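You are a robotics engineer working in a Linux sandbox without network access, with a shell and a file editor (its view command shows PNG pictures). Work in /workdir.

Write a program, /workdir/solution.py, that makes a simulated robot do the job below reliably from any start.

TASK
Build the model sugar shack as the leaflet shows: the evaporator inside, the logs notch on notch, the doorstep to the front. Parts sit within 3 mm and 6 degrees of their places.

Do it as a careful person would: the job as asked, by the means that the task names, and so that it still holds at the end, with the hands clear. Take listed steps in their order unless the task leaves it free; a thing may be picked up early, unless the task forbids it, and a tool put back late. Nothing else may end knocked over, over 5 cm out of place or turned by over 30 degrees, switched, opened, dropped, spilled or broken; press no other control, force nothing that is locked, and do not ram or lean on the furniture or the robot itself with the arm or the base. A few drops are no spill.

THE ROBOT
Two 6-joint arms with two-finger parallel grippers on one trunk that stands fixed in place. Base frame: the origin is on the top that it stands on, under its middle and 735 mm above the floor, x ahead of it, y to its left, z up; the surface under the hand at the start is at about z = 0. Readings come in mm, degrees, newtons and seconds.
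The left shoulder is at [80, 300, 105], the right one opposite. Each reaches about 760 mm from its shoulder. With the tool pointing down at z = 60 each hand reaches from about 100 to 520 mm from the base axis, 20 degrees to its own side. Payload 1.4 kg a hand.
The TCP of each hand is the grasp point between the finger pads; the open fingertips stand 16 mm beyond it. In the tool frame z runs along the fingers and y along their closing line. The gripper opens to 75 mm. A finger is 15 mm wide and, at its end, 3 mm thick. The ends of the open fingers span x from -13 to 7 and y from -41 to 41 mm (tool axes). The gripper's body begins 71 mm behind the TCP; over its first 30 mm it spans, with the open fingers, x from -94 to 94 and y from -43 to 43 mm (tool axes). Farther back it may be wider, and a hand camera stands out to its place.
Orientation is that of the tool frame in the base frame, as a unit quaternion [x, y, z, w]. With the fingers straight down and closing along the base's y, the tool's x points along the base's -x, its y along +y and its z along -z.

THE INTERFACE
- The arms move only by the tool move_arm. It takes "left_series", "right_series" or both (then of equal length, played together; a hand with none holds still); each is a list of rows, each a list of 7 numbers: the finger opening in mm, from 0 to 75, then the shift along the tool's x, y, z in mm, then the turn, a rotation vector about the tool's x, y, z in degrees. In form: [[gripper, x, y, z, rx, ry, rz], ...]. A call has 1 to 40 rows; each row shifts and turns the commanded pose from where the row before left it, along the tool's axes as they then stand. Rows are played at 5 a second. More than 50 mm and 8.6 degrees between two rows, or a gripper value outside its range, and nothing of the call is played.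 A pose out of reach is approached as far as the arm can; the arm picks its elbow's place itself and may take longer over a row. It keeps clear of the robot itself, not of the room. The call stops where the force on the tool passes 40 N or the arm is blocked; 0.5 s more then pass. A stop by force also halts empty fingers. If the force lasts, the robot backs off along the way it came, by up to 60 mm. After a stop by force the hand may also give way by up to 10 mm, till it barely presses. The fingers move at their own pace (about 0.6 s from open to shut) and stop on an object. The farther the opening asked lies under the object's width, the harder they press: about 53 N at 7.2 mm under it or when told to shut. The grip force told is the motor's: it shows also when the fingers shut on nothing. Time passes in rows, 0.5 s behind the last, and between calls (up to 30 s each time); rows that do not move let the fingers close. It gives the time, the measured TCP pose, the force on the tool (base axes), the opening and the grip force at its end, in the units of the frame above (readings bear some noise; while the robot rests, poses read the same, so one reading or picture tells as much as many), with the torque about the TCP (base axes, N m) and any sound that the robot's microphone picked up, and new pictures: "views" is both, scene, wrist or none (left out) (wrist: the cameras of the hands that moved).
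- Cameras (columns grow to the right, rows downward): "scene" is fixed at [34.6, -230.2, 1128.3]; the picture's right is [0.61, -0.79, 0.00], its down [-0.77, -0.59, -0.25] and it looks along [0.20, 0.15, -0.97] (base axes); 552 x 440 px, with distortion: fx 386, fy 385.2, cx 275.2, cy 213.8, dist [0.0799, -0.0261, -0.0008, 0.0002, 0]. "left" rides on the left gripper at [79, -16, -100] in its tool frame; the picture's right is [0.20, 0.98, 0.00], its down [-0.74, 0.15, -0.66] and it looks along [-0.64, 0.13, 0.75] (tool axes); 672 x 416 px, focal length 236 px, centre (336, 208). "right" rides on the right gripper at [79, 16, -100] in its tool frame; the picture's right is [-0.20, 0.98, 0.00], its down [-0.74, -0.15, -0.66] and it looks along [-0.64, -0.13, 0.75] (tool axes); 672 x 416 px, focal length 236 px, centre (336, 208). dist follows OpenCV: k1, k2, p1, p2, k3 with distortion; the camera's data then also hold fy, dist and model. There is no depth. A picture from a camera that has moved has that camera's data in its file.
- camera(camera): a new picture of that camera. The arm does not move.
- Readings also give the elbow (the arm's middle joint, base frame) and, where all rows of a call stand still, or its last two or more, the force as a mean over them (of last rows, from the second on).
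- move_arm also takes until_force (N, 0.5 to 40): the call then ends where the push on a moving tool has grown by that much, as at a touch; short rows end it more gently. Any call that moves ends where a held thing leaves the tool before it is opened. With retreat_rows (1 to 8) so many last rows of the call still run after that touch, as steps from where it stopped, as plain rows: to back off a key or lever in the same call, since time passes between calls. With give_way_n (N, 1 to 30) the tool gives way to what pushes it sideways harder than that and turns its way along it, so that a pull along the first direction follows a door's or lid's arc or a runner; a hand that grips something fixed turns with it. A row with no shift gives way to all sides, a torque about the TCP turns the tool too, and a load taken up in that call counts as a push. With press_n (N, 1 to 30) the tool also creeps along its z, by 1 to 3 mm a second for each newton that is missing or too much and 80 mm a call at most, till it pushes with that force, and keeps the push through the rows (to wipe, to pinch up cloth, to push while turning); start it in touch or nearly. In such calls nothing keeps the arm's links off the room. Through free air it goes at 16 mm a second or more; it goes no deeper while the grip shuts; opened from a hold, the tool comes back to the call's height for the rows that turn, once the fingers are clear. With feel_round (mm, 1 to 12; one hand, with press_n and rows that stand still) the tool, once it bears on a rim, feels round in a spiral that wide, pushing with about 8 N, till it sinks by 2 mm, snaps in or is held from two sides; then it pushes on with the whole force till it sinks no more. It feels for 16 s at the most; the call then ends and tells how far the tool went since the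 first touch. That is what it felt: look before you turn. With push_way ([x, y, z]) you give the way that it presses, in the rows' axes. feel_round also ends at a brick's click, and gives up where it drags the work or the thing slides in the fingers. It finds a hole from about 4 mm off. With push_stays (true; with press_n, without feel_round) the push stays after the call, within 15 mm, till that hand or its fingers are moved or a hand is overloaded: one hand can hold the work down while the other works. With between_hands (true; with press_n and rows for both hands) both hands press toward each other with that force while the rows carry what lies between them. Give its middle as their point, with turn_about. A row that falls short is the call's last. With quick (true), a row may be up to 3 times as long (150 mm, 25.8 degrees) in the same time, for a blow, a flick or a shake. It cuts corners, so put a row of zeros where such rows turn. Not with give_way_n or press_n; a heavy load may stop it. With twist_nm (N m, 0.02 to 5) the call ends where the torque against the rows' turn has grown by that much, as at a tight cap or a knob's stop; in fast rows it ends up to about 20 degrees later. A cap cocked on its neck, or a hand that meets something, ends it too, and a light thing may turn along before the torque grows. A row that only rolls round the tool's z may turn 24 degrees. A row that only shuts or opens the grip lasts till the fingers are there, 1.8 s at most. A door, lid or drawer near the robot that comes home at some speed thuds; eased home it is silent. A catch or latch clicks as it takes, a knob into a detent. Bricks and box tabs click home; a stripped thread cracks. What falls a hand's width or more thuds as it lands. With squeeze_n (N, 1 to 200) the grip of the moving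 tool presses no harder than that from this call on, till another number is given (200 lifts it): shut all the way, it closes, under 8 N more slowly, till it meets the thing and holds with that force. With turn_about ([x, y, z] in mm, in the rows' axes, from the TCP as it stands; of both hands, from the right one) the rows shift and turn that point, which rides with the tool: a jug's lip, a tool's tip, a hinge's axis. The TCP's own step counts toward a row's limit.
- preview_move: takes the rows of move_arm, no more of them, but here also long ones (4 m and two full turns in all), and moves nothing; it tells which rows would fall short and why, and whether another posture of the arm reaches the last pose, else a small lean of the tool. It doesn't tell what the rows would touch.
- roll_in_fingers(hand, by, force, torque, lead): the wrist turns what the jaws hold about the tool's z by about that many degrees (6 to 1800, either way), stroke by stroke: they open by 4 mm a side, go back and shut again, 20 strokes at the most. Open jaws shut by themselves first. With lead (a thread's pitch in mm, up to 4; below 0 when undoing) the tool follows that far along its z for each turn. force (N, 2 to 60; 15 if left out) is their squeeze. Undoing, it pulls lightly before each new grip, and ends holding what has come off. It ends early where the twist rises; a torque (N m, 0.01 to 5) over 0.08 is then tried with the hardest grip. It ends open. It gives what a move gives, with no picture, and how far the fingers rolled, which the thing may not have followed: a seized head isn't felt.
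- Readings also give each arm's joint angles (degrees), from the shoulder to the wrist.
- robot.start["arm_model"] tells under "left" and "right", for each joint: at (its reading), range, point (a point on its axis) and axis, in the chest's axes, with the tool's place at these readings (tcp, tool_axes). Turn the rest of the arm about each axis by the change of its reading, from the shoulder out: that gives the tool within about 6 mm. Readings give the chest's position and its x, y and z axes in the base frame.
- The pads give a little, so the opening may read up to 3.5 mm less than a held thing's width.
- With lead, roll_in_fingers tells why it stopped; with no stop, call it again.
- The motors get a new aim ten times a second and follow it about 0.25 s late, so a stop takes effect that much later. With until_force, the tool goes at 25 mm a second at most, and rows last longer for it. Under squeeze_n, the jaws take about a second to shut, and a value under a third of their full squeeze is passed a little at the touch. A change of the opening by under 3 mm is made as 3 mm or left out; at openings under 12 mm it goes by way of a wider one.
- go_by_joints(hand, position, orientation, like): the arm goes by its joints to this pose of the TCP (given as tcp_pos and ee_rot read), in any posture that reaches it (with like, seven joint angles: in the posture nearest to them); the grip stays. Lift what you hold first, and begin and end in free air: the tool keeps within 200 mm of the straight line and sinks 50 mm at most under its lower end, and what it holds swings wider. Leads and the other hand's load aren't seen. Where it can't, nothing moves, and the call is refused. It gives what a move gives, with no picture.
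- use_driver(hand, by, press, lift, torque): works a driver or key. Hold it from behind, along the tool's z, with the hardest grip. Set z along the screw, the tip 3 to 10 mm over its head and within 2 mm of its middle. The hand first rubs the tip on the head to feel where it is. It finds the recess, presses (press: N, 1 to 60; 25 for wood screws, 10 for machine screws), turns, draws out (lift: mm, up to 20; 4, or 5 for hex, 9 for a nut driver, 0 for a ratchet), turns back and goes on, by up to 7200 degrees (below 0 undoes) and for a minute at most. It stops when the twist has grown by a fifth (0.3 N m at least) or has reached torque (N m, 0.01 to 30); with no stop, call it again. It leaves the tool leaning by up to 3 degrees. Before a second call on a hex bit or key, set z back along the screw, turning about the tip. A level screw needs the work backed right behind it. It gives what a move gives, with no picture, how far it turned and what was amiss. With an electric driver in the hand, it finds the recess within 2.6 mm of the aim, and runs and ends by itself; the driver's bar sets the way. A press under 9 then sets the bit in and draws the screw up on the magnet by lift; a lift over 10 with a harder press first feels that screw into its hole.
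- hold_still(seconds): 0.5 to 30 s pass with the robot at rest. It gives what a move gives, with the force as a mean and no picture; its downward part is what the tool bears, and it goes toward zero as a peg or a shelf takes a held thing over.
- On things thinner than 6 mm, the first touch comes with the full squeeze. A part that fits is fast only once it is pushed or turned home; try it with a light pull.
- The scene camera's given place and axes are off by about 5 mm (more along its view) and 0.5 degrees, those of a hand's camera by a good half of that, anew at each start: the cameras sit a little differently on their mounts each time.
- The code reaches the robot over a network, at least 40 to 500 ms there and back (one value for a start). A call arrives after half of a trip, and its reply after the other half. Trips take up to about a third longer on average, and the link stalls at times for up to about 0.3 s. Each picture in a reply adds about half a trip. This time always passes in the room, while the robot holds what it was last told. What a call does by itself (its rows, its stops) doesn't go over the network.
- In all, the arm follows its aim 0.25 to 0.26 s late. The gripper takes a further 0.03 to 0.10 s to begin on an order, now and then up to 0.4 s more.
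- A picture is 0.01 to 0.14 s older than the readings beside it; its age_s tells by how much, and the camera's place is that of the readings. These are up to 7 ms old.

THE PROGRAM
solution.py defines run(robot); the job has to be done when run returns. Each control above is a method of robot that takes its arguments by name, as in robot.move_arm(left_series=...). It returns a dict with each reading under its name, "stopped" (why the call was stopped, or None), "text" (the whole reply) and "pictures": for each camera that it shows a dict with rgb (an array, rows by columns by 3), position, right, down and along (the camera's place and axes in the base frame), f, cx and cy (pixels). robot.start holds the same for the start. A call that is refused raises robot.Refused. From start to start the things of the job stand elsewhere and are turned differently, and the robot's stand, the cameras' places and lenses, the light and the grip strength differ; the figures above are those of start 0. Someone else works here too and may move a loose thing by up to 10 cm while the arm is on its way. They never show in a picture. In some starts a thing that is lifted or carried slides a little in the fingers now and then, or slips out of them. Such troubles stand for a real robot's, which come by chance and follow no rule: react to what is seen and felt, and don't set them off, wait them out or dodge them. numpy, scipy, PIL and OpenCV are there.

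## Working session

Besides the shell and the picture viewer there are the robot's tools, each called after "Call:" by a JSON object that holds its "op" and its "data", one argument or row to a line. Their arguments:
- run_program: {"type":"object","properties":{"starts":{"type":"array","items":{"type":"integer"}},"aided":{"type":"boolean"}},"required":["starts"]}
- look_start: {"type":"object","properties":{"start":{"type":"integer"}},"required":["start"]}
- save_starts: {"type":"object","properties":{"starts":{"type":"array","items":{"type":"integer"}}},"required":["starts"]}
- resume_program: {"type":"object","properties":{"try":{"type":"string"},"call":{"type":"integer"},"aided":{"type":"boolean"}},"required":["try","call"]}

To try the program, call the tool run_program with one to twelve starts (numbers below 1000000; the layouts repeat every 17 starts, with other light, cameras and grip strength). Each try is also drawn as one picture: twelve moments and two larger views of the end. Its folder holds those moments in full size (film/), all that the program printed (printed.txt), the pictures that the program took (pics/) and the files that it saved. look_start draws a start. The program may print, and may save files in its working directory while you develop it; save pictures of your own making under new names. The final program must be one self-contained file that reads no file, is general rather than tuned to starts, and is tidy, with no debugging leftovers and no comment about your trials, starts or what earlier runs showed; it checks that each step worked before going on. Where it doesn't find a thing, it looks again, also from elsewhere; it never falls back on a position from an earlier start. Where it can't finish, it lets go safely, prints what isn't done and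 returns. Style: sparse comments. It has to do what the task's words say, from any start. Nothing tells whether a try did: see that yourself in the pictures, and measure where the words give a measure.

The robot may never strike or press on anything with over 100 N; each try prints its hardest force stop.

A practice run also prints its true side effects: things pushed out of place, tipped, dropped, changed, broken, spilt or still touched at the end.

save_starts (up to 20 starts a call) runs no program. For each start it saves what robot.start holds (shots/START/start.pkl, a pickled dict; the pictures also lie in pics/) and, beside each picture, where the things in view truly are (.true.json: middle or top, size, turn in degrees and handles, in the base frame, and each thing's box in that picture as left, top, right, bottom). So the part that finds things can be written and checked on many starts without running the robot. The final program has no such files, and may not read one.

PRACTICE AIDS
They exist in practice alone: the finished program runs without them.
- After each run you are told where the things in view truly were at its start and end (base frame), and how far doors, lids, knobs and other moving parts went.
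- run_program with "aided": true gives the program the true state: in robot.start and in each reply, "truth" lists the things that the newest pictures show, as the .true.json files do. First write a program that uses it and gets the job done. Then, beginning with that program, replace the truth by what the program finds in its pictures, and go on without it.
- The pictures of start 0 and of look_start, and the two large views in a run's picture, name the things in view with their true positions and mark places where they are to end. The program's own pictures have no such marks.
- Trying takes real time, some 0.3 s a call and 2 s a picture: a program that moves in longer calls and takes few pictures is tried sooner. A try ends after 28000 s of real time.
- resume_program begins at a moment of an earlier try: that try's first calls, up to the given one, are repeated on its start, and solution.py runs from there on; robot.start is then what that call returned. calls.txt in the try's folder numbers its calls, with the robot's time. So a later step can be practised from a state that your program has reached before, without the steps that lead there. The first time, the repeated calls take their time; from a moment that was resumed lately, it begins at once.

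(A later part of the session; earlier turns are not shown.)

```bash
cd /workdir && cat src/c0_colour.py src/c1_vision.py src/d_belief.py
```

```text
# ---------------------------------------------------------------- colours

# Per material, blobs of log(red / green), log(green / blue) and log(green), each less the table's:
# share, mean, standard deviations, correlations.
COLOURS = {
    'table': [(.79, 0, .01, -.01, .024, .045, .16, .43, -.35, -.14),
              (.19, 0, .01, -.01, .024, .045, .16, .43, -.35, -.14),
              (.02, -.08, -.2, .19, .059, .097, .24, .85, -.72, -.58)],
    'light wood': [(.87, .18, .05, -.35, .04, .089, .21, .54, -.52, -.25),
                   (.13, .23, .22, -.75, .058, .103, .25, .65, -.55, -.6)],
    'dark wood': [(.82, .13, -.23, -.75, .066, .083, .22, .73, -.44, -.38),
                  (.18, .13, -.03, -.9, .106, .113, .34, .43, -.6, -.54)],
    'green': [(.92, -.42, -.02, -.17, .028, .048, .19, -.37, -.15, -.01),
              (.08, -.27, .15, -.77, .126, .153, .35, .03, -.1, -.78)],
    'red': [(.57, .73, -.3, -.86, .072, .06, .2, .38, -.38, -.48),
            (.43, .49, -.33, -.61, .142, .091, .25, .41, -.74, -.51)],
    'blue': [(.73, -.5, -.8, -.48, .086, .071, .21, .86, -.28, -.26),
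             (.27, -.3, -.62, -.79, .085, .098, .3, .86, .31, .19)],
    'yellow': [(.64, .03, .6, .11, .028, .174, .17, .36, -.52, -.04),
               (.36, .14, .77, -.45, .051, .219, .26, .26, -.66, .16)],
    'grey': [(.87, -.16, -.34, -.31, .056, .084, .31, .85, -.59, -.48),
             (.13, -.36, -.69, -.72, .113, .122, .27, .89, -.47, -.55)],
    'dark': [(.68, -.01, -.12, -1.41, .051, .116, .27, .71, -.25, -.1),
             (.32, -.14, -.39, -1.08, .053, .083, .21, .77, -.04, .12)],
    'white': [(.62, -.19, -.4, .33, .029, .042, .24, .41, -.45, -.38),
              (.38, 0, -.23, -.44, .263, .109, .33, -.38, -.66, -.15)],
    'steel': [(.68, -.22, -.44, -.32, .03, .043, .37, .43, -.28, -.05),
              (.2, -.13, -.34, -.32, .062, .087, .2, .85, -.04, -.04),
              (.12, -.02, -.11, -.41, .041, .096, .16, .71, .05, .02)],
}
COLOUR_LOW, COLOUR_STEP, COLOUR_BINS = np.array([-1.3, -1.7, -2.6]), np.array([.03, .05, .15]), np.array([100, 70, 28])
LIKELY, SURE = .8, .92  # shares of a thing's edges that the picture bears out
GREYS = np.isin(MATERIALS, ['grey', 'dark', 'white', 'steel'])
ALIKE = np.eye(len(GREYS), dtype=bool) | np.outer(GREYS, GREYS)


def colour_table():
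    """Log densities of every colour bin for each material; the last stands for mirrors and what is unknown."""
    colours = COLOUR_LOW + (np.indices(COLOUR_BINS).reshape(3, -1).T + .5) * COLOUR_STEP
    density = np.zeros((len(colours), len(COLOURS)))
    for i, material in enumerate(COLOURS):
        for share, *blob in COLOURS[material]:
            ab, al, bl = blob[6:]
            covariance = np.array([[1, ab, al], [ab, 1, bl], [al, bl, 1]]) * np.outer(blob[3:6], blob[3:6]) * 1.5
            d = colours - blob[:3]
            square = (d @ np.linalg.inv(covariance) * d).sum(1)
            density[:, i] += share * (1 + square / 9) ** -6 / np.sqrt(np.linalg.det(covariance))
    return np.float32(np.log(np.c_[density, .8 * density[:, 0] + .2 * density.mean(1)] + .3))


COLOUR_TABLE = colour_table()
WOOD = np.float32(COLOUR_TABLE[:, 0] > np.maximum(COLOUR_TABLE[:, 1:-1].max(1), 1))


def colour_features(rgb):
    red, green, blue = np.moveaxis(np.log(rgb + 6), -1, 0)
    return np.stack([red - green, green - blue, green], -1)


# ---------------------------------------------------------------- pictures

def camera_pose(picture):
    axes = np.array([picture['right'], picture['down'], picture['along']], float).T
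    return pose(picture['position'], Rotation.from_matrix(axes).as_matrix())


class View:
    """A picture with its optics. Poses handed to it are in the camera's frame."""

    def __init__(self, picture, camera, table_colour=(.3, .55, 4.7)):
        self.camera, self.rgb = camera, np.asarray(picture['rgb'], np.float32)
        self.height, self.width = self.rgb.shape[:2]
        self.focal = np.array([picture['f'], picture.get('fy', picture['f'])], float)
        self.centre = np.array([picture['cx'], picture['cy']], float) - .5
        if picture.get('dist') is not None:
            K = np.array([[self.focal[0], 0, self.centre[0]], [0, self.focal[1], self.centre[1]], [0, 0, 1]])
            self.rgb = cv2.undistort(self.rgb, K, np.array(picture['dist'], float))
        features = colour_features(cv2.GaussianBlur(self.rgb, (0, 0), .7))
        self.table_colour = self.wood_colour(features, table_colour)
        bins = np.clip((features - self.table_colour - COLOUR_LOW) / COLOUR_STEP, 0, COLOUR_BINS - 1).astype(np.int32)
        self.colour = np.ravel_multi_index(np.moveaxis(bins, -1, 0), COLOUR_BINS)
        self.wood = WOOD[self.colour]

    def wood_colour(self, features, before):
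        """The table's colour, against which all others are taken."""
        pixels = self.grid(6)
        seen = features[pixels[:, 1], pixels[:, 0]][over_table(self.on_level(pixels, 0))]
        wood = seen[(seen[:, 0] > .03) & (seen[:, 0] < .6) & (seen[:, 1] > .22) & (seen[:, 1] > .9 * seen[:, 0])]
        return np.median(wood, 0) if len(wood) > 250 else np.array(before)

    def grid(self, step):
        return np.mgrid[step // 2:self.height:step, step // 2:self.width:step].reshape(2, -1)[::-1].T

    def project(self, points):
        return points[..., :2] * (1 / np.maximum(points[..., 2:], 1)) * self.focal + self.centre

    def rays(self, pixels):
        return np.c_[(pixels - self.centre) / self.focal, np.ones(len(pixels))]

    def on_level(self, pixels, height):
        camera = self.camera.placed()
        rays = self.rays(pixels) @ camera[:3, :3].T
        return camera[:3, 3] + rays * (height - camera[2, 3]) / np.minimum(rays[:, 2:], -1e-6)

    def inside(self, pixels, margin=0):
        u, v = pixels[..., 0], pixels[..., 1]
        return (u >= margin) & (v >= margin) & (u <= self.width - 1 - margin) & (v <= self.height - 1 - margin)

    def at(self, image, pixels):
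        u, v = (np.clip(pixels[..., i] + .5, 0, n - 1).astype(int) for i, n in enumerate((self.width, self.height)))
        return image[v, u]

    def odds(self, pixels, material, other=-1):
        """Log odds that the pixels show the material rather than the other."""
        colour = self.at(self.colour, pixels)
        return np.clip(COLOUR_TABLE[colour, material] - COLOUR_TABLE[colour, other], -2, 2)

    def covered(self, bodies):
        """The picture's part that the bodies cover."""
        mask = np.zeros((self.height, self.width), np.uint8)
        for shape, T in bodies:
            for points, _ in shape.solids:
                points = carry(T, points)
                front, back = points[points[:, 2] > 8], points[points[:, 2] <= 8]
                if len(front):
                    cut = front[:, None] + (back - front[:, None]) * (front[:, None, 2:] - 8) / (
                        front[:, None, 2:] - back[:, 2:])
                    outline = np.int32(np.rint(self.project(np.vstack([front, cut.reshape(-1, 3)]))))
                    cv2.fillConvexPoly(mask, cv2.convexHull(outline), 1)
        return mask

    def bounds(self, shape, T):
        corners = carry(T, shape.corners)
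        if corners[:, 2].min() < 5:
            return np.array([[0, 0], [self.width, self.height]]) - 1e4 * (corners[:, 2].max() < 5)
        outline = self.project(corners)
        return np.array([outline.min(0), outline.max(0)])

    def near(self, bodies, others, margin=30):
        """Those of the others that may overlap the bodies in the picture."""
        own = np.vstack([self.bounds(*body) for body in bodies])
        low, high = own.min(0) - margin, own.max(0) + margin
        return [other for other in others for a, b in [self.bounds(*other)] if ((a < high) & (b > low)).all()]

    def cast(self, bodies, pixels):
        """Depth, body, material and normal seen at the pixels."""
        rays = self.rays(pixels)
        depth, body = np.full(len(rays), np.inf), np.full(len(rays), -1)
        material, normal = np.full(len(rays), -1), np.zeros((len(rays), 3))
        for i, (shape, T) in enumerate(bodies):
            low, high = self.bounds(shape, T)
            near = np.flatnonzero(((pixels >= low) & (pixels <= high)).all(1))
            if len(near):
                t, face = shape.cast(-T[:3, 3] @ T[:3, :3], rays[near] @ T[:3, :3])
                closer = t < depth[near]
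                near, face = near[closer], face[closer]
                depth[near], body[near] = t[closer], i
                material[near], normal[near] = shape.face_material[face], shape.planes[face, :3] @ T[:3, :3].T
        return depth, body, material, normal

    def appearance(self, kinds, hiders):
        """Pixels that parts (kind, pose) should show, what share of them that is, and the mean odds of their colours."""
        points = np.vstack([carry(T, kind.surface[0]) for kind, T in kinds])
        normals = np.vstack([kind.surface[1] @ T[:3, :3].T for kind, T in kinds])
        materials = np.concatenate([kind.surface[2] for kind, _ in kinds])
        area = np.maximum(-(points * normals).sum(1), 0) * self.focal.prod() / np.maximum(points[:, 2], 40) ** 3
        pixels = self.project(points)
        shown = np.flatnonzero((area > 0) & (points[:, 2] > 10) & self.inside(pixels))
        if not len(shown):
            return 0, 0, 0
        depth, body = self.cast([(kind.shape, T) for kind, T in kinds] + hiders, pixels[shown])[:2]
        bare = depth > points[shown, 2] - 1
        area[shown[~bare & (body < len(kinds))]] = 0
        shown = shown[bare]
        seen = area[shown].sum() + 1e-9
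        return seen, seen / (area.sum() + 1e-9), area[shown] @ self.odds(pixels[shown], materials[shown]) / seen

    def edge_points(self, bodies, hiders, spacing):
        """Points on the bodies' visible edges, with their outward normals and the materials on both sides."""
        found = []
        for i, (shape, T) in enumerate(bodies):
            ends = carry(T, shape.corners)[shape.edges]
            facing = (shape.sides @ T[:3, :3].T * ends[:, :1]).sum(2) < 0
            use = (facing[:, 0] != facing[:, 1]) | (facing[:, 0] & shape.sharp)
            use = np.flatnonzero(use & (ends[:, :, 2].min(1) > 10))
            run = np.diff(self.project(ends[use]), axis=1)[:, 0]
            length = np.linalg.norm(run, axis=1) + 1e-9
            count = np.where(length > 1.5, np.clip(np.round(length / spacing), 1, 150), 0).astype(int)
            k = np.repeat(np.arange(len(use)), count)
            share = (np.arange(len(k)) - (np.cumsum(count) - count)[k] + .5) / count[k]
            a, b = ends[use[k], 0], ends[use[k], 1]
            share = share * a[:, 2] / (share * a[:, 2] + (1 - share) * b[:, 2])
            found.append(np.c_[a + (b - a) * share[:, None], (run / length[:, None])[k, ::-1] * (1, -1),
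                               np.minimum(length / np.maximum(count, 1) / spacing, 1)[k], shape.drawn[use[k]],
                               np.full(len(k), i)])
        found = np.vstack(found)
        found = found[self.inside(self.project(found[:, :3]), 3)]
        points, normals, drawn = found[:, :3], found[:, 3:5], found[:, 6] > 0
        pixels = self.project(points)
        seen = self.cast(bodies + hiders, np.vstack([pixels - .4 * normals, pixels + .4 * normals]))
        depth, body, material, normal = (np.stack(np.split(a, 2)) for a in seen)
        miss = np.abs(depth - points[:, 2])
        grazing = np.clip(abs((normal * points).sum(2)) / points[:, 2] * 5, .12, 1)
        own = (body == found[:, 7]) & (miss * grazing < 1 + .02 * points[:, 2])
        flip = own[1] & (~own[0] | (miss[1] < miss[0]))
        normals = np.where(flip[:, None], -normals, normals)
        inner, outer = np.where(flip, material[::-1], material)
        beyond = np.where(flip, depth[0], depth[1]) - points[:, 2]
        differs = (inner != outer) | ((normal[0] * normal[1]).sum(1) < .72) | (beyond > 2 + .02 * points[:, 2])
        keep = own.any(0) & (differs | drawn) & (beyond > -1 - .02 * points[:, 2])
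        return dict(points=points[keep], pixels=pixels[keep], normals=normals[keep], weight=found[keep, 5],
                    inner=inner[keep], outer=outer[keep])

    def edge_scores(self, edges, reach):
        """How much each place along the edge points' normals looks like that edge, in half-pixel steps."""
        steps = np.arange(-reach - 4, reach + 4.1, .5)
        grid = edges['pixels'][:, None] + edges['normals'][:, None] * steps[:, None]
        along = edges['normals'][:, None, ::-1] * (1.2, -1.2)
        colour = sum(cv2.remap(self.rgb, np.float32(grid + k * along), None, cv2.INTER_LINEAR,
                               borderMode=cv2.BORDER_REPLICATE) for k in (-1, 0, 1)) / 3
        contrast = np.linalg.norm(colour[:, 10:-6] - colour[:, 6:-10], axis=2)
        strength = contrast / (contrast + 6 + .12 * colour[:, 8:-8].mean(2))
        total = np.cumsum(self.odds(grid, edges['inner'][:, None], edges['outer'][:, None]), axis=1)
        drop = ((total[:, 7:-9] - total[:, 1:-15]) - (total[:, 14:-2] - total[:, 8:-8])) / 6 / 3.5
        least = np.where((edges['outer'] < 0) & ~over_table(self.on_level(edges['pixels'], 0)), .35, .02)[:, None]
        agreement = np.where(ALIKE[edges['inner'], edges['outer']][:, None], .45, np.clip(.15 + drop, least, 1))
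        return strength * agreement * self.inside(grid[:, 8:-8], 1), contrast

    def fit(self, bodies, start, prior, hiders, spacing=4):
        """Move bodies, given relative to a frame, as one onto their edges in the picture.

        The prior is the covariance of the frame's error along its own axes."""
        frame, stiffness = start, np.linalg.inv(prior)
        for stage, width in enumerate((0, 0, 2.2, 1.3, .8)):
            edges = self.edge_points([(shape, frame @ T) for shape, T in bodies], hiders, spacing)
            if len(edges['points']) < 8:
                return None
            p, n, weight = edges['points'], edges['normals'] * self.focal, edges['weight']
            pull = np.c_[n, -(n * p[:, :2]).sum(1) / p[:, 2]] / p[:, 2:] @ frame[:3, :3]
            J = np.c_[pull, np.cross(carry(inv(frame), p), pull)]
            moved = pose_twist(inv(start) @ frame)
            if not width:
                wander = np.percentile(np.sqrt(((J @ prior) * J).sum(1)), 80)
                reach = int(np.clip(2.5 * wander, 4, 8 if stage else 45))
                scores = self.edge_scores(edges, reach)[0] * weight[:, None]
                frame = frame @ twist_pose(best_shift(scores, J, moved, stiffness, reach))
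                continue
            reach = int(2.5 * width + 1.5)
            scores, contrast = self.edge_scores(edges, reach)
            steps = np.arange(-reach, reach + .1, .5)
            peak = (contrast[:, 1:-1] >= contrast[:, :-2]) & (contrast[:, 1:-1] >= contrast[:, 2:])
            k = 1 + (scores[:, 1:-1] * peak * np.exp(-.5 * (steps[1:-1] / (1.5 * width)) ** 2)).argmax(1)
            rows = np.arange(len(k))
            a, b, c = (contrast[rows, k + i] for i in (-1, 0, 1))
            offset = steps[k] + np.clip(.25 * (c - a) / np.maximum(2 * b - a - c, 1e-6), -.25, .25)
            quality = scores[rows, k] * peak[rows, k - 1]
            shift = np.zeros(6)
            for _ in range(4):
                close = np.clip(1 - ((offset - J @ shift) / (2.5 * width)) ** 2, 0, 1) ** 2
                trusted = J.T * weight * quality * close
                shift = np.linalg.solve(trusted @ J + stiffness, trusted @ offset - stiffness @ moved)
            frame = frame @ twist_pose(shift)
        matched = (np.abs(offset - J @ shift) < 1.2) & (quality > .08)
        return Fit(frame=frame, information=trusted @ J, pull=trusted @ (offset - J @ shift), edges=edges,
                   matched=matched, count=weight.sum(), match=weight @ matched / weight.sum(),
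                   score=weight @ (quality * close) / weight.sum())

    def match(self, parts, T, prior, hiders):
        """Fit parts (kind, pose relative to T) to the picture; None if they are hardly in view."""
        hiders = self.near([(kind.shape, T @ local) for kind, local in parts], hiders, 80)
        area, share, _ = self.appearance([(kind, T @ local) for kind, local in parts], hiders)
        if area < 60 or share < .2 and area < 1500:
            return None
        fit = self.fit([(kind.shape, local) for kind, local in parts], T, prior, hiders, np.clip(area ** .5 / 25, 2.5, 6))
        if fit is None or fit.count < 15:
            return None
        fit.area, fit.share, fit.colour = self.appearance([(kind, fit.frame @ local) for kind, local in parts], hiders)
        fit.match *= np.clip(.7 + .3 * fit.colour, 0, 1)
        fit.merit = fit.count * (fit.match - .7)
        return fit

    def guesses(self, kind, rest, free, rng):
        """Poses at which the free pixels show this kind's colours with bare table in front, best first."""
        points, normals, materials = kind.surface
        rest = shifted(rest, -carry(rest, points).mean(0) * (1, 1, 0))
        points, normals = carry(rest, points), normals @ rest[:3, :3].T
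        telling = (normals[:, 2] > -.5 * np.linalg.norm(normals, axis=1)) & (materials != MATERIALS.index('any'))
        use = rng.permutation(np.flatnonzero(telling & (points[:, 2] < 110)))[:110]
        points, normals, materials = points[use], np.float32(normals[use]), materials[use]
        size, top, camera = kind.shape.size, points[:, 2].max(), self.camera.placed()
        border, outward = footprint(carry(rest, kind.shape.corners), 6 + size / 60)

        def merit(guess):
            T = np.tile(SAME, (len(guess), 1, 1))
            T[:, :3, :3], T[:, :2, 3] = spin(2, guess[:, 2]), guess[:, :2]
            T = np.float32(inv(camera) @ T)
            eye = -np.einsum('gk,gkj->gj', T[:, :3, 3], T[:, :3, :3])
            area = np.maximum(eye @ normals.T - (points * normals).sum(1), 0)
            pixels = self.project(carry(T, points))
            seen = area * self.inside(pixels) * self.at(free, pixels)
            own = (seen * self.odds(pixels, materials)).sum(1) / (.7 * area + .3 * seen + 1e-9).sum(1)
            pixels = self.project(carry(T, border))
            shown = (eye @ outward.T > -6 * camera[2, 3] / top) * self.inside(pixels) * self.at(free, pixels)
            bare = (shown * self.at(self.wood, pixels)).sum(1) / (shown.sum(1) + 1)
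            return own * bare ** 2

        pixels = self.grid(2)
        odds = np.max([self.odds(pixels, m) for m in np.unique(materials)], 0) * self.at(free, pixels)
        radius = size * self.focal[0] / camera[2, 3] / 2
        blobs = cv2.GaussianBlur(np.maximum(odds, 0).reshape((self.height // 2, -1)), (0, 0), 1 + radius / 16).ravel()
        places = self.on_level(pixels, rng.choice(points[:, 2], (len(pixels), 1)))[:, :2]
        chance = np.maximum(blobs - .25, 0) * self.at(cv2.blur(self.wood, (int(2 * radius) + 9,) * 2), pixels) ** 2
        chance = np.float64(chance) * in_reach(places) * (np.linalg.norm(places - camera[:2, 3], axis=1) < 2 * camera[2, 3])
        if np.count_nonzero(chance) < 6:
            return
        guess = np.c_[places[rng.choice(len(chance), 2500, p=chance / chance.sum())], rng.uniform(*kind.yaws, 2500)]
        guess[:, :2] += rng.normal(0, size / 30, (len(guess), 2))
        merits = merit(guess)
        for _ in range(kind.count + 3):
            keep = np.argsort(-merits)[:300]
            guess, merits = guess[keep], np.minimum(merits[keep], merit(guess[keep]))
            first = best = guess[merits.argmax()]
            if merits.max() < .1:
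                return
            for width in (1, .6, .35, .2):
                tries = best + np.r_[np.zeros((1, 3)), rng.normal(0, width, (120, 3))] * (size / 12, size / 12, 14)
                scores = merit(tries)
                best = tries[scores.argmax()]
            if scores.max() > .25:
                yield pose((*best[:2], 0)) @ turn(Z, best[2]) @ rest
            for place in (first, best):
                merits[np.linalg.norm(guess[:, :2] - place[:2], axis=1) < size / 8] = 0


def footprint(corners, margin):
    """Points on the table round a lying shape, and their outward directions."""
    foot = corners[corners[:, 2] < 14, :2]
    foot = foot[ConvexHull(foot).vertices]
    sides = np.roll(foot, -1, 0) - foot
    length = np.linalg.norm(sides, axis=1)
    along = np.linspace(0, length.sum(), 28, endpoint=False)
    k = np.searchsorted(np.cumsum(length), along)
    points = np.r_[foot[k] + sides[k] * (1 - (np.cumsum(length)[k] - along) / length[k])[:, None], foot]
    outward = (sides / length[:, None])[:, ::-1] * (1, -1)
    outward = np.r_[outward[k], np.roll(outward, 1, 0)]
    return np.c_[points + margin * outward, np.zeros(len(points))], np.c_[outward, np.zeros(len(points))]


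def over_table(places):
    return (places[..., 0] > -40) & (places[..., 0] < 680) & (abs(places[..., 1]) < 680)


def in_reach(places):
    return (places[..., 0] > -90) & (np.hypot(places[..., 0] - 60, abs(places[..., 1]) - 300) < 740)


def best_shift(scores, J, moved, stiffness, reach):
    """Search the pose shift under which most edge points land on edges, narrowing a cloud of guesses."""
    rng, mean = np.random.default_rng(0), np.zeros(6)
    cloud = np.linalg.inv(stiffness + (J.T @ J) / len(J) / reach ** 2 * 2)
    pick = np.arange(0, len(J), 1 + len(J) // 160)
    scores, J = np.float32(scores[pick]), J[pick]
    for _ in range(7 if reach > 8 else 3):
        blur = max(1, round(1.2 * np.sqrt(((J @ cloud) * J).sum(1).mean())))
        smooth = cv2.blur(cv2.dilate(scores, np.ones((1, blur))), (blur | 1, 1))
        smooth[:, [0, -1]] = smooth.mean(1, keepdims=True)
        guesses = mean + rng.standard_normal((600, 6)) @ np.linalg.cholesky(cloud).T
        k = np.clip(np.rint(2 * (guesses @ J.T + reach)), 0, scores.shape[1] - 1).astype(int)
        total = guesses + moved
        merit = smooth[np.arange(len(J)), k].mean(1) - .003 * ((total @ stiffness) * total).sum(1)
        best = guesses[np.argsort(-merit)[:30]]
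        mean, cloud = best.mean(0), np.cov(best.T) + .12 * cloud
    return mean
# ---------------------------------------------------------------- estimating poses

class Belief:
    """One Kalman filter over the errors of the arms, the cameras and the things."""

    def __init__(self):
        self.P = np.zeros((0, 0))
        self.members = []

    def add(self, member, covariance):
        member.slot = np.arange(len(covariance)) + len(self.P)
        self.members.append(member)
        self.P = block_diag(self.P, covariance)

    def remove(self, member):
        self.members.remove(member)
        self.P = np.delete(np.delete(self.P, member.slot, 0), member.slot, 1)
        for other in self.members:
            other.slot = other.slot - len(member.slot) * (other.slot > member.slot[0])

    def doubt(self, J):
        return J @ self.P @ J.T

    def renew(self, member, J, noise):
        """The member's error becomes J times all errors, plus noise."""
        self.P[member.slot] = J @ self.P
        self.P[:, member.slot] = self.P @ J.T
        self.P[np.ix_(member.slot, member.slot)] += noise

    def update(self, J, information, pull):
        """Take in a measurement, given as its information and that times its residual."""
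        cross = self.P @ J.T
        gain = cross @ np.linalg.inv(np.eye(len(J)) + information @ J @ cross)
        self.P -= gain @ information @ cross.T
        self.P = (self.P + self.P.T) / 2
        errors = gain @ pull
        for member in self.members:
            member.correct(errors[member.slot])


class Frame:
    """An uncertain pose relative to a parent (None for the table); its error is taken along its own axes."""

    def __init__(self, belief, parent, local, covariance):
        self.belief, self.parent, self.local = belief, parent, local
        belief.add(self, covariance)

    def correct(self, error):
        self.local = self.local @ twist_pose(error)

    def placed(self):
        return self.parent.placed() @ self.local if self.parent else self.local

    def jacobian(self):
        J = adjoint(inv(self.local)) @ self.parent.jacobian() if self.parent else np.zeros((6, len(self.belief.P)))
        J[:, self.slot] += np.eye(6)
        return J

    def seen_from(self, other):
        """Its pose in the other's frame, and that pose's Jacobian."""
        if other is None:
            return self.placed(), self.jacobian()
        T = inv(other.placed()) @ self.placed()
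        return T, self.jacobian() - adjoint(inv(T)) @ other.jacobian()

    def attach(self, parent, noise):
        self.local, J = self.seen_from(parent)
        self.parent = parent
        self.belief.renew(self, J, noise)

    def loosen(self, noise, keep=1.):
        self.belief.renew(self, keep * np.eye(len(self.belief.P))[self.slot], noise)

    def constrain(self, other, T, covariance):
        """Learn that its pose in the other's frame is near T."""
        now, J = self.seen_from(other)
        information = np.linalg.inv(covariance)
        self.belief.update(J, information, information @ pose_twist(inv(now) @ T))
```

```bash
cd /workdir && cat src/e_arm.py src/f_plan.py
```

```text
# ---------------------------------------------------------------- the arms

FINGER_OUTLINE = [(15.1, -5.2, -.1, 2.9), (-11.3, -30.1, 1.1, 7.6), (-50, -61.9, 3, 23.7)]  # z, far x, inner, outer y
LINKS = [Shape([(lathe((38, -25), (38, length + 25), sides=8), 'white')]) for length in (264, 252, 90)]
STAND = Shape([(points, 'dark') for y in (-300, 300) for points in
               (box((22, 98), (y - 102, y + 102), (0, 5)), lathe((40, 0), (48, 70), (48, 150), sides=8) + (60, y, 0))]
              + [(lathe((56, 0), (56, 38), (38, 75)) - 10 * X, 'dark'),
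                 (np.vstack([ring(22, 60, 8) - 10 * X, ring(60, 650, 8) - 130 * X]), 'dark')])
# The room that the robot itself wants round its own parts.
LINK_ZONES = [Shape([(lathe((72, -50), (72, length + 60), sides=8), 'any')]) for length in (264, 252, 90)]
STAND_ZONE = Shape([(box((22, 98), (y - 102, y + 102), (0, 65)), 'any') for y in (-300, 300)]
                   + [(lathe((64, 0), (64, 42), (48, 87)) - 10 * X, 'any'),
                      (np.vstack([ring(36, 60, 8) - 10 * X, ring(70, 650, 8) - 130 * X]), 'any')])
SHOULDER_ZONE, UPPER_ARM_ZONE = (Shape([(points, 'any')]) for points in
                                 (box((-40, 50), 45, (65, 140)), box(35, 45, (-35, 290))))
JOINT_FRICTION, FRICTION_PER_LOAD = np.array([.14, .4, .44, .34, .32, .29]), np.array([0, .03, 0, 0, 0, 0])
JOINT_DROOP = np.array([0, -.06, -.07, 0, 0, 0])
JOINT_SAG = np.array([0, .04, .04, .55, 1.1, 0])
JOINT_TOLERANCE = np.array([.04, .06, .07, .09, .11, .18])
WANDER = spread(.7, .2)


class Trouble(Exception):
    """Something did not go as planned."""


def taper(sections):
    return [np.vstack(pair) for pair in zip(sections, sections[1:])]


def finger_shape(side):
    return Shape([(points, 'dark') for points in taper([box((far, 7), (0, side * thick), (z, z))[::2]
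                                                        for z, far, thick in FINGER])])


def palm_shape(side):
    stalk = np.vstack([box((-20, -8), 9, (-126, -104)), box((66, 78), (-side * 8, -side * 24), (-124, -104))])
    return Shape([(points, 'dark') for points in
                  (box((-92, 3), 48, (-84, -66)), lathe((33, -84), (33, -185), sides=8) - 44 * X,
                   box((66, 101), (0, -side * 32), (-125, -90)), stalk)])


def finger_outline(opening):
    """The fingers as their own camera sees them, and the parts of the hand behind them."""
    fingers, roots = [], [box((-60, 12), 52, (-100, -63))]
    for s in (-1, 1):
        fingers += taper([box((far, 6.4), (s * (opening / 2 + inner), s * (opening / 2 + outer)), (z, z))[::2]
                          for z, far, inner, outer in FINGER_OUTLINE])
        roots.append(box((-62, 8), (s * (opening / 2 - 1), s * (opening / 2 + 28)), (-70, -44)))
    fingers, roots = (Shape([(points, 'dark') for points in solids]) for solids in (fingers, roots))
    fingers.sharp[:] = False
    return fingers, roots


def read_pose(reply, side):
    return pose(reply[side + '_tcp_pos'], Rotation.from_quat(reply[side + '_ee_rot']).as_matrix())


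class Chain:
    """An arm's nominal kinematics, for arrays of joint angles. In its plane, a place is height + 1j * radius."""

    def __init__(self, model, chest):
        self.used = np.array([low < high for low, high in model['range']])
        at, limits, point, axis = (np.array(model[k], float)[self.used] for k in ('at', 'range', 'point', 'axis'))
        self.mirror = -np.sign(axis[0, 2])
        at, self.limits, point = self.mirrored(at), np.sort(self.mirrored(limits.T).T), point + chest
        wrist = point[5] + axis[5] * (axis[5] @ (point[4] - point[5]))
        self.foot = point[0] * (1, 1, 0)
        self.tool = np.array(model['tool_axes']) @ (np.add(model['tcp'], chest) - wrist)
        flat = (np.vstack([point[1:4], wrist]) - self.foot) @ spin(2, -at[0]) @ (1j, 0, 1)
        self.shoulder = flat[0]
        self.links = np.diff(flat) * np.exp(-1j * np.radians(np.cumsum(at[1:4])))

    def mirrored(self, q):
        """Joint readings as angles of the chain, and the other way round."""
        return q * (self.mirror, 1, 1, 1, self.mirror, self.mirror) + (0, 0, 0, 0, 90 - 90 * self.mirror, 0)

    def flat(self, q):
        links = self.links * np.exp(1j * np.radians(np.cumsum(q[..., 1:4], -1)))
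        return self.shoulder + np.cumsum(np.concatenate([0 * links[..., :1], links], -1), -1)

    def bones(self, q):
        """Places of the shoulder, the elbow and the two wrist joints."""
        flat = self.flat(q)[..., None]
        return self.foot + spin(2, -q[..., :1])[..., 0] * flat.imag + Z * flat.real

    def forward(self, q):
        T = np.tile(SAME, q.shape[:-1] + (1, 1))
        T[..., :3, :3] = (spin(2, -q[..., 0]) @ spin(1, q[..., 1:4].sum(-1)) @ spin(0, 90 - q[..., 4])
                          @ spin(2, -q[..., 5]))
        T[..., :3, 3] = self.bones(q)[..., 3, :] + T[..., :3, :3] @ self.tool
        return T

    def inverse(self, T):
        wrist = T[..., :3, 3] - T[..., :3, :3] @ self.tool - self.foot
        swing = -np.arctan2(wrist[..., 1], wrist[..., 0])
        R = spin(2, np.degrees(swing)) @ T[..., :3, :3]
        pitch = np.arctan2(R[..., 0, 2], R[..., 2, 2]) % (2 * np.pi)
        upper, fore, hand = self.links
        span = wrist[..., 2] + 1j * np.hypot(wrist[..., 0], wrist[..., 1]) - self.shoulder - hand * np.exp(1j * pitch)
        bend = (abs(span) ** 2 - abs(upper) ** 2 - abs(fore) ** 2) / (2 * abs(upper * fore))
        elbow = np.arccos(np.clip(bend, -1, 1)) - np.angle(fore / upper)
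        shoulder = np.angle(span / (upper + fore * np.exp(1j * elbow)))
        return np.degrees(np.stack([swing, shoulder, elbow, pitch - shoulder - elbow,
                                    np.arccos(np.clip(-R[..., 1, 2], -1, 1)),
                                    np.arctan2(-R[..., 1, 0], R[..., 1, 1])], -1))

    def torques(self, q):
        """Roughly what the arm's weight puts on each joint, in N m."""
        radius = self.flat(q).imag / 1000
        pitch, lean = np.radians(q[..., 1:4].sum(-1)), np.radians(90 - q[..., 4])
        hand = .46 * np.sin(pitch) * np.cos(lean)
        arm = [(radius[..., j:] - radius[..., j:j + 1]) @ (4.4, 11.8, 7.4, 14.7)[j:] + hand for j in range(3)]
        return np.stack([0 * hand, *arm, -.46 * np.cos(pitch) * np.sin(lean), 0 * hand], -1)

    def own_room(self, q, points):
        """How far each posture's points are from the shoulder and the upper arm."""
        swung = (points - self.foot) @ spin(2, -q[:, 0])
        upper = (swung - (self.shoulder.imag, 0, self.shoulder.real)) @ spin(1, q[:, 1] + np.angle(self.links[0], True))
        room = np.minimum(SHOULDER_ZONE.distance(swung.reshape(-1, 3)), UPPER_ARM_ZONE.distance(upper.reshape(-1, 3)))
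        return room.reshape(len(q), -1).min(1)

    def leeway(self, q):
        """Degrees to the nearest joint limit or awkward posture."""
        limits = np.minimum(q - self.limits[:, 0], self.limits[:, 1] - q).min(-1)
        return np.minimum.reduce([limits, q[..., 2] - 18, 70 - abs(q[..., 4] - 90), (self.flat(q)[..., 3].imag - 70) / 4])


class Arm:
    """An arm with its hand and camera. Its joints have offsets, sag and play, which are learnt from pictures."""

    def __init__(self, robot, side, belief):
        self.robot, self.side, self.sign = robot, side, 1 if side == 'left' else -1
        self.chain = Chain(robot.start['arm_model'][side], np.array(robot.start['chest position']))
        self.opening, self.held, self.held_width, self.pictures, self.shunned = 75., None, 0, 0, []
        self.parking = np.array([-70. * self.sign, -12, 62, 62, 90, 0])
        self.take(robot.start)
        self.aim, self.looked_at, self.push = self.q, self.q, np.zeros(6)
        self.foot = Frame(belief, None, SAME, spread((5, 5, 3), .6, pose(self.chain.foot)))
        self.flaws = np.r_[np.zeros(6), JOINT_SAG]
        belief.add(self, np.diag(np.r_[1, 1, 1, 1.8, 1.8, 2.5, 0, .05, .05, .2, .4, 0] ** 2))
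        self.tool = Frame(belief, self, SAME, WANDER)
        mount = inv(read_pose(robot.start, side)) @ camera_pose(robot.start['pictures'][side])
        self.camera = Frame(belief, self.tool, mount, spread((1.8, 1.8, 3), .4))
        self.palm, self.fingers = palm_shape(self.sign), [finger_shape(s) for s in (-1, 1)]
        fingers = [np.vstack([skin[skin[:, 2] > -10] for skin in [finger.skin(3, 300)]] + [finger.skin(8, 90)])
                   for finger in self.fingers]
        self.skin = np.vstack(fingers + [self.palm.skin(9, 350)])
        self.skin_side = np.repeat([-1, 1, 0], [len(fingers[0]), len(fingers[1]), len(self.skin) - len(np.vstack(fingers))])
        self.padding = np.clip(-self.skin[:, 2] / 20, 0, 3)

    def take(self, reply):
        """Joint angles from their readings, refined by the finer reading of the TCP."""
        q = self.chain.mirrored(np.array(reply[self.side + '_joint angles'])[self.chain.used])
        place = self.chain.forward(q)[:3, 3]
        J = (self.chain.forward(q + np.eye(6) / 100)[:, :3, 3] - place) * 100
        self.q = q + J @ np.linalg.solve(J.T @ J + 7 * np.eye(3), reply[self.side + '_tcp_pos'] - place)
        self.reply, self.width = reply, reply[self.side + '_opening']

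    def correct(self, error):
        self.flaws = self.flaws + error

    def bent(self, q):
        return q + self.flaws[:6] + self.flaws[6:] * self.chain.torques(q)

    def placed(self):
        return self.foot.local @ self.chain.forward(self.bent(self.q))

    def jacobian(self):
        q = self.bent(self.q)
        T = self.chain.forward(q)
        turns = np.array([pose_twist(inv(T) @ moved) for moved in self.chain.forward(q + np.eye(6) / 100)]).T * 100
        J = adjoint(inv(T)) @ self.foot.jacobian()
        J[:, self.slot] += np.c_[turns, turns * self.chain.torques(self.q)]
        return J

    def forward(self, q):
        return self.foot.local @ self.chain.forward(self.bent(q)) @ self.tool.local

    def inverse(self, T):
        q = goal = self.chain.inverse(inv(self.foot.local) @ T @ inv(self.tool.local))
        for _ in range(2):
            q = q + goal - self.bent(q)
        return q

    def wander(self):
        """What the model leaves unexplained is renewed as the joints move."""
        keep = .97 * np.exp(-np.linalg.norm(self.q - self.looked_at) / 45)
        self.tool.local = blend(SAME, self.tool.local, keep)
        self.tool.loosen(WANDER * (1 - keep ** 2), keep)
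        self.looked_at = self.q

    def link_bodies(self, shapes, q=None):
        bones = carry(self.foot.local, self.chain.bones(self.bent(self.q if q is None else q)))
        return [(shape, pose(a) @ aligned(Z, b - a)) for shape, a, b in zip(shapes, bones, bones[1:])]

    def hand_bodies(self):
        T = self.tool.placed()
        return [(self.palm, T)] + [(finger, T @ pose(s * self.width / 2 * Y)) for s, finger in zip((-1, 1), self.fingers)]

    def hand_points(self, opening):
        return self.skin + self.skin_side[:, None] * opening / 2 * Y

    def clearance(self, q, obstacles, opening, load=np.zeros((0, 3)), most=25):
        """The room that the arm, the hand and points carried by it have in each posture."""
        bones = carry(self.foot.local, self.chain.bones(self.bent(q)))
        links = np.array([np.interp(np.linspace(.5, 3, 18), range(4), k) for k in np.eye(4)]).T @ bones
        hand = carry(self.forward(q), np.vstack([self.hand_points(opening), load]))
        radii = np.r_[self.padding, np.zeros(len(load)), np.full(links.shape[1], 40)]
        return np.minimum(obstacles.clearance(np.concatenate([hand, links], 1), radii, most),
                          self.chain.own_room(q, hand[:, ::5]))

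    def check(self, reply, aim):
        """Take in the reply to a move, and make sure that the arm and its load have arrived."""
        self.take(reply)
        self.aim = aim
        distance, angle = gap(self.chain.forward(aim), self.chain.forward(self.q))
        if reply['stopped'] or distance > 35 or angle > 8:
            self.aim = self.q
            self.relax()
            raise Trouble(f"the {self.side} arm stopped: {reply['stopped'] or 'it fell short'}")
        if self.has_dropped():
            raise Trouble(f'the {self.held.kind.name} slipped out of the fingers')

    def has_dropped(self):
        return self.held and self.width < self.held_width - 5.5

    def play(self, aims, **options):
        T = self.chain.forward(np.array([self.aim] + aims))
        steps = [pose_twist(inv(A) @ B) for A, B in zip(T, T[1:])]
        rows = [[float(v) for v in (self.opening, *step[:3], *np.degrees(step[3:]))] for step in steps]
        return self.robot.move_arm(**{self.side + '_series': rows, 'views': 'none', **options})

    def send(self, aims, **options):
        """Command the joints through these angles, a row each."""
        for first in range(0, len(aims), 40):
            batch = aims[first:first + 40]
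            self.check(self.play(batch, **options), batch[-1])

    def aim_at(self, aim):
        """Give the motors exactly these angles, close to where they stand."""
        T, like = self.chain.forward(aim), np.zeros(len(self.chain.used))
        like[self.chain.used] = self.chain.mirrored(aim)
        try:
            return self.robot.go_by_joints(hand=self.side, position=T[:3, 3].tolist(), like=like.tolist(),
                                           orientation=Rotation.from_matrix(T[:3, :3]).as_quat().tolist())
        except self.robot.Refused:
            return self.play(list(np.linspace(self.aim, aim, 4)[1:]))

    def relax(self):
        aim = self.q + JOINT_DROOP
        self.take(self.aim_at(aim))
        self.aim = aim

    def travel(self, path, pace=38):
        aims = []
        for a, b in zip([self.aim] + list(path), path):
            T = self.chain.forward(np.linspace(a, b, 9))
            distance, angle = np.max([gap(A, B) for A, B in zip(T, T[1:])], 0) * 8
            aims += list(np.linspace(a, b, 2 + int(max(distance / pace, angle / 7.5, abs(b - a).max() / 9)))[1:])
        before = aims[-2] if len(aims) > 1 else self.aim
        self.send(aims[:-1] + [aims[-1] + (before - aims[-1]) * share for share in (.3, 0)])
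        self.push[:] = 0
        self.nudge(path[-1])

    def nudge(self, goal):
        """One closed-loop step of the joints toward the goal, against their friction."""
        error, before = goal - self.q, self.q
        way = np.sign(error) * (abs(error) > JOINT_TOLERANCE)
        friction = JOINT_FRICTION + FRICTION_PER_LOAD * abs(self.chain.torques(goal)) + .2 * np.minimum(abs(error), 1.3)
        self.push *= self.push * way > 0
        aim = np.clip(goal + way * friction + self.push + JOINT_DROOP, *(self.chain.limits + (.2, -.2)).T)
        self.check(self.aim_at(aim), aim)
        stuck = (self.q - before) * way < .3 * abs(error)
        self.push = np.clip(self.push + .12 * way, -.5, .5) * stuck

    def miss(self, T, thing=None):
        """How far the fingertips, or the corners of the held thing, are from where tool pose T would put them."""
        points = carry(thing.local, thing.kind.shape.corners) if thing else box(7, self.width / 2, (0, TIP))
        off = carry(self.tool.placed(), points) - carry(T, points)
        return np.linalg.norm(off * ((1, 1, .4) if thing else 1), axis=1).max()

    def settle(self, T, tolerance, tries, thing=None):
        for _ in range(tries):
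            if self.miss(T, thing) > tolerance:
                self.nudge(self.inverse(T))

    def follow(self, tool, start, end):
        """Move along the poses tool(height), in steps that are the shorter the lower it is."""
        count = int(np.ceil(abs(np.log((end + 12) / (start + 12))) / .3))
        for height in np.geomspace(start + 12, end + 12, count + 1)[1:] - 12:
            self.nudge(self.inverse(tool(height)))

    def grip(self, opening):
        self.opening = float(np.clip(opening, 0, 75))
        self.send([self.aim] * 2)

    def picture(self):
        self.send([self.aim], views='wrist')
        self.wander()
        self.pictures += 1
        return self.reply['pictures'][self.side]
# ---------------------------------------------------------------- planning moves

def postures_along(path):
    lines = []
    for a, b in zip(path, path[1:]):
        lines.append(np.linspace(a, b, 2 + int(np.linalg.norm((b - a) * (9, 9, 7, 5, 4, 2)) / 16)))
    return np.vstack(lines)


def find_path(arm, goal, obstacles, rng):
    """Joint angles to pass on the way to the goal, as low and direct as keeps a margin; None if there is no way."""
    start = arm.q
    load = carry(arm.held.local, arm.held.kind.skin) if arm.held else np.zeros((0, 3))
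    opening = arm.width if arm.held else max(arm.width, arm.opening)
    ends = np.array([start, goal])
    end_rooms, end_places = arm.clearance(ends, obstacles, opening, load), arm.forward(ends)[:, :3, 3]

    def free(path, margin):
        q = postures_along(path)
        if arm.chain.leeway(q).min() < min(1, arm.chain.leeway(start) - .1):
            return False
        away = np.linalg.norm(arm.forward(q)[:, None, :3, 3] - end_places, axis=2)
        need = np.minimum((end_rooms - 1.5 + margin / 130 * away).min(1), margin)
        return all((arm.clearance(q[k::4], obstacles, opening, load, margin + 1) >= need[k::4]).all()
                   for k in range(min(4, len(q))))

    def raised(q, degrees):
        return q + degrees * np.array([0, -1, -.15, 0, 0, 0])

    def lifted(q, by):
        up = arm.inverse(shifted(arm.forward(q), by))
        return up if arm.chain.leeway(up) > 2 else raised(q, by[2] / 7)

    def exits(q):
        near = np.array([lifted(q, by) for by in rng.uniform((-60, -60, 0), (60, 60, 70), (60, 3))])
        near = near[np.argsort(-arm.clearance(near, obstacles, opening, load, 30))]
        return [posture for posture in near[:25] if free([q, posture], 6)][:6] or [q]

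    def direct():
        yield []
        for low, high in ((25, 0), (40, 4), (50, 10), (60, 18), (60, 30)):
            a, b = lifted(start, low * Z), lifted(goal, low * Z)
            yield from ([a, b], [a, raised((a + b) / 2, high + 4), b], [a, raised(a, high + 4), raised(b, high + 4), b])

    def roundabout():
        for a, b in 2 * list(itertools.product(exits(start), exits(goal))):
            middle = raised((a + b) / 2, rng.uniform(0, 40)) + rng.normal(0, 1, 6) * (15, 10, 20, 20, 15, 15)
            yield [a, middle, b]

    for margin, options in ((19, direct), (14, direct), (14, roundabout), (10, direct), (10, roundabout), (6, direct),
                            (6, roundabout), (4, roundabout)):
        for via in options():
            if free([start] + via + [goal], margin):
                return via + [goal]
    return None


def viewpoints(arm, spots, rng, height):
    """Random postures with the hand above this height, and how well the camera sees each spot from them."""
    q = rng.uniform((-115, -50, 45, 20, 35, -112), (115, 40, 135, 82, 145, 112), (30000, 6))
    T = arm.forward(q)
    camera = T @ arm.camera.local
    lowest = carry(T, arm.hand_points(75)[::25])[..., 2].min(1)
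    good = (arm.chain.leeway(q) > 5) & (lowest > height) & (lowest < height + 130) & (camera[:, 2, 2] < -.6)
    q, camera = q[good][:1500], camera[good][:1500]
    rays = spots - camera[:, None, :3, 3]
    x, y, z = np.moveaxis(rays @ camera[:, :3, :3], 2, 0)
    beside_hand = (y < -.12 * z) | (abs(x + .1 * arm.sign * z) > .55 * z + .6 * y)
    in_view = (abs(x) < 1.25 * z) & (abs(y) < .76 * z) & beside_hand
    distance = np.linalg.norm(rays, axis=2)
    return q, in_view * np.minimum((rays[..., 2] / distance) ** 2 * ((height + 150) / distance) ** 2, .7)


TAKING, LEAVING = np.array([20, 15, 11]), np.array([18, 11, 6])  # how much wider than a part the fingers may stand
HEIGHTS = np.array([0, 5, 10, 16, 22, 29, 36, 44, 53, 63, 75, 90])


def way_out(tools):
    """The direction nearest to straight up in which open fingers slide off a part."""
    up = Z - tools[..., :3, 1] * tools[..., 2:3, 1]
    return up / (np.linalg.norm(up, axis=-1, keepdims=True) + 1e-9)


def way_in(heights, away):
    """Offsets of a carried part from its place: straight up, then aside as well."""
    return np.multiply.outer(heights, Z) + np.multiply.outer(np.clip(np.subtract(heights, 14) * .7, 0, 10), away)


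def reach_costs(arm, tools):
    """How awkward each tool pose is for the arm and its camera (inf if it is out of reach)."""
    costs = np.full(len(tools), np.inf)
    down = np.flatnonzero((tools[:, 2, 2] < -.15) & (abs(tools[:, 2, 1]) < .72))
    tools = tools[down]
    leeway = arm.chain.leeway(arm.inverse(np.array([tools, shifted(tools, 25 * way_out(tools))]))).min(0)
    cost = np.arccos(-tools[:, 2, 2].clip(-1, 1)) ** 2 + 3 * abs(tools[:, 2, 1]) + 1.5 * np.maximum(1 - leeway / 14, 0)
    cost += np.maximum(.55 + tools[:, 2, :3] @ arm.camera.local[:3, 2], 0)
    for T in arm.shunned:
        cost += np.exp(-np.linalg.norm((tools - T) * (2, 2, 2, .05), axis=(1, 2)) ** 2)
    costs[down] = np.where(leeway > 3.5, cost, np.inf)
    return costs


def free_height(rooms, clear, leeway):
    """Index of the first height from which the arm can travel freely, and the least room up to there."""
    ample = rooms * (clear & (np.minimum.accumulate(leeway) > 2.5) & (HEIGHTS > 20))
    first = np.argmax(ample > min(8.5, ample.max() - .5))
    return first, min(rooms[:first + 1].min(), ample[first] - 2.5)


def access(arm, kind, T, grasp, openings, obstacles, away=0 * Z):
    """How a hand gets to and from a part at T, empty and laden, with the most room."""
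    tool, best = T @ grasp, Fit(room=0, cost=np.inf)
    if arm.clearance(arm.inverse(tool[None]), obstacles, openings[-1], most=2)[0] <= 0:
        return best
    tools = np.tile(tool, (len(HEIGHTS), 1, 1))
    laden = shifted(tools, way_in(HEIGHTS, away))
    q = arm.inverse(laden)
    lift, most = free_height(arm.clearance(q, obstacles, openings[-1] - 6, most=10),
                             obstacles.clearance(carry(laden @ inv(grasp), kind.skin), 0, 10) > 8.5, arm.chain.leeway(q))
    if most <= 0:
        return best

    def beside(poses, opening):
        points = carry(inv(T) @ poses, arm.hand_points(opening)).reshape(-1, 3)
        return (kind.shape.distance(points).reshape(len(poses), -1) - arm.padding).min(1)

    up, along = way_out(tool), np.cross(way_out(tool), tool[:3, 1])
    for way in up, -tool[:3, 2], .8 * up + .6 * along, .8 * up - .6 * along:
        empty = shifted(tools, HEIGHTS[:, None] * way)
        q, off_part = arm.inverse(empty), beside(empty, 0) > 4
        for opening in np.minimum(openings, 75):
            gaps = beside(empty, opening)
            rise, room = free_height(np.minimum(arm.clearance(q, obstacles, opening, most=10), gaps), off_part,
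                                     arm.chain.leeway(q))
            room = min(room, most)
            if room > best.room + .2:
                best = Fit(room=room, cost=2 * max(1 - room / 6, 0) ** 2 + 2 * max(1.5 - room, 0), opening=opening,
                           way=way, rise=HEIGHTS[rise], lift=HEIGHTS[lift])
            if room > min(gaps.min() - .1, 6):
                break
        if best.room > min(3, most - .2):
            break
    return best


class GripPlanner:
    """Chooses grips for one kind of part while nothing moves."""

    def __init__(self, arms, kind, obstacles):
        self.arms, self.kind, self.obstacles, self.known = arms, kind, cache(obstacles), {}

    def access_cost(self, arm, T, grasp, openings, but, away):
        key = arm, but, openings[0], np.int32(np.rint(T @ grasp * (50, 50, 50, 2))).tobytes()
            self.known[key] = access(arm, self.kind, T, grasp, openings, self.obstacles(arm, but), away).cost

    def best(self, sources, goal, away=0 * Z, limit=np.inf):
        """The best arm and grasp to carry one of the things (thing: pose) to the goal; None if there is none."""
        kind, things, options, best, known = self.kind, list(sources), [np.zeros((0, 5))], None, len(self.known)
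        for a, arm in enumerate(self.arms):
            picks = np.array([reach_costs(arm, T @ kind.picks) + kind.costs for T in sources.values()])
            if picks.min() < limit:
                costs = picks[:, None] + [reach_costs(arm, goal @ S @ kind.grasps) for S in kind.symmetries]
                where = np.argwhere(costs < limit)
                options.append(np.c_[costs[tuple(where.T)], np.full(len(where), a), where])
        options = np.vstack(options)
        for cost, *indices in options[np.argsort(options[:, 0])]:
            a, i, s, k = map(int, indices)
            arm, thing, grip = self.arms[a], things[i], kind.grips[k]
            if cost >= limit or len(self.known) - known > (500 if limit < 3 else 3000):
                break
            cost += self.access_cost(arm, goal @ kind.symmetries[s], grip.grasp, grip.width + LEAVING,
                                     thing if len(things) == 1 else None, away)
            if cost < limit:
                cost += self.access_cost(arm, sources[thing], grip.pick, grip.span + TAKING, thing,
                                         away * (thing.parent is not None))
            if cost < limit:
                limit = cost - .1
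                best = Fit(**{**vars(grip), 'cost': cost}, arm=arm, thing=thing, spot=None)
        return best
```

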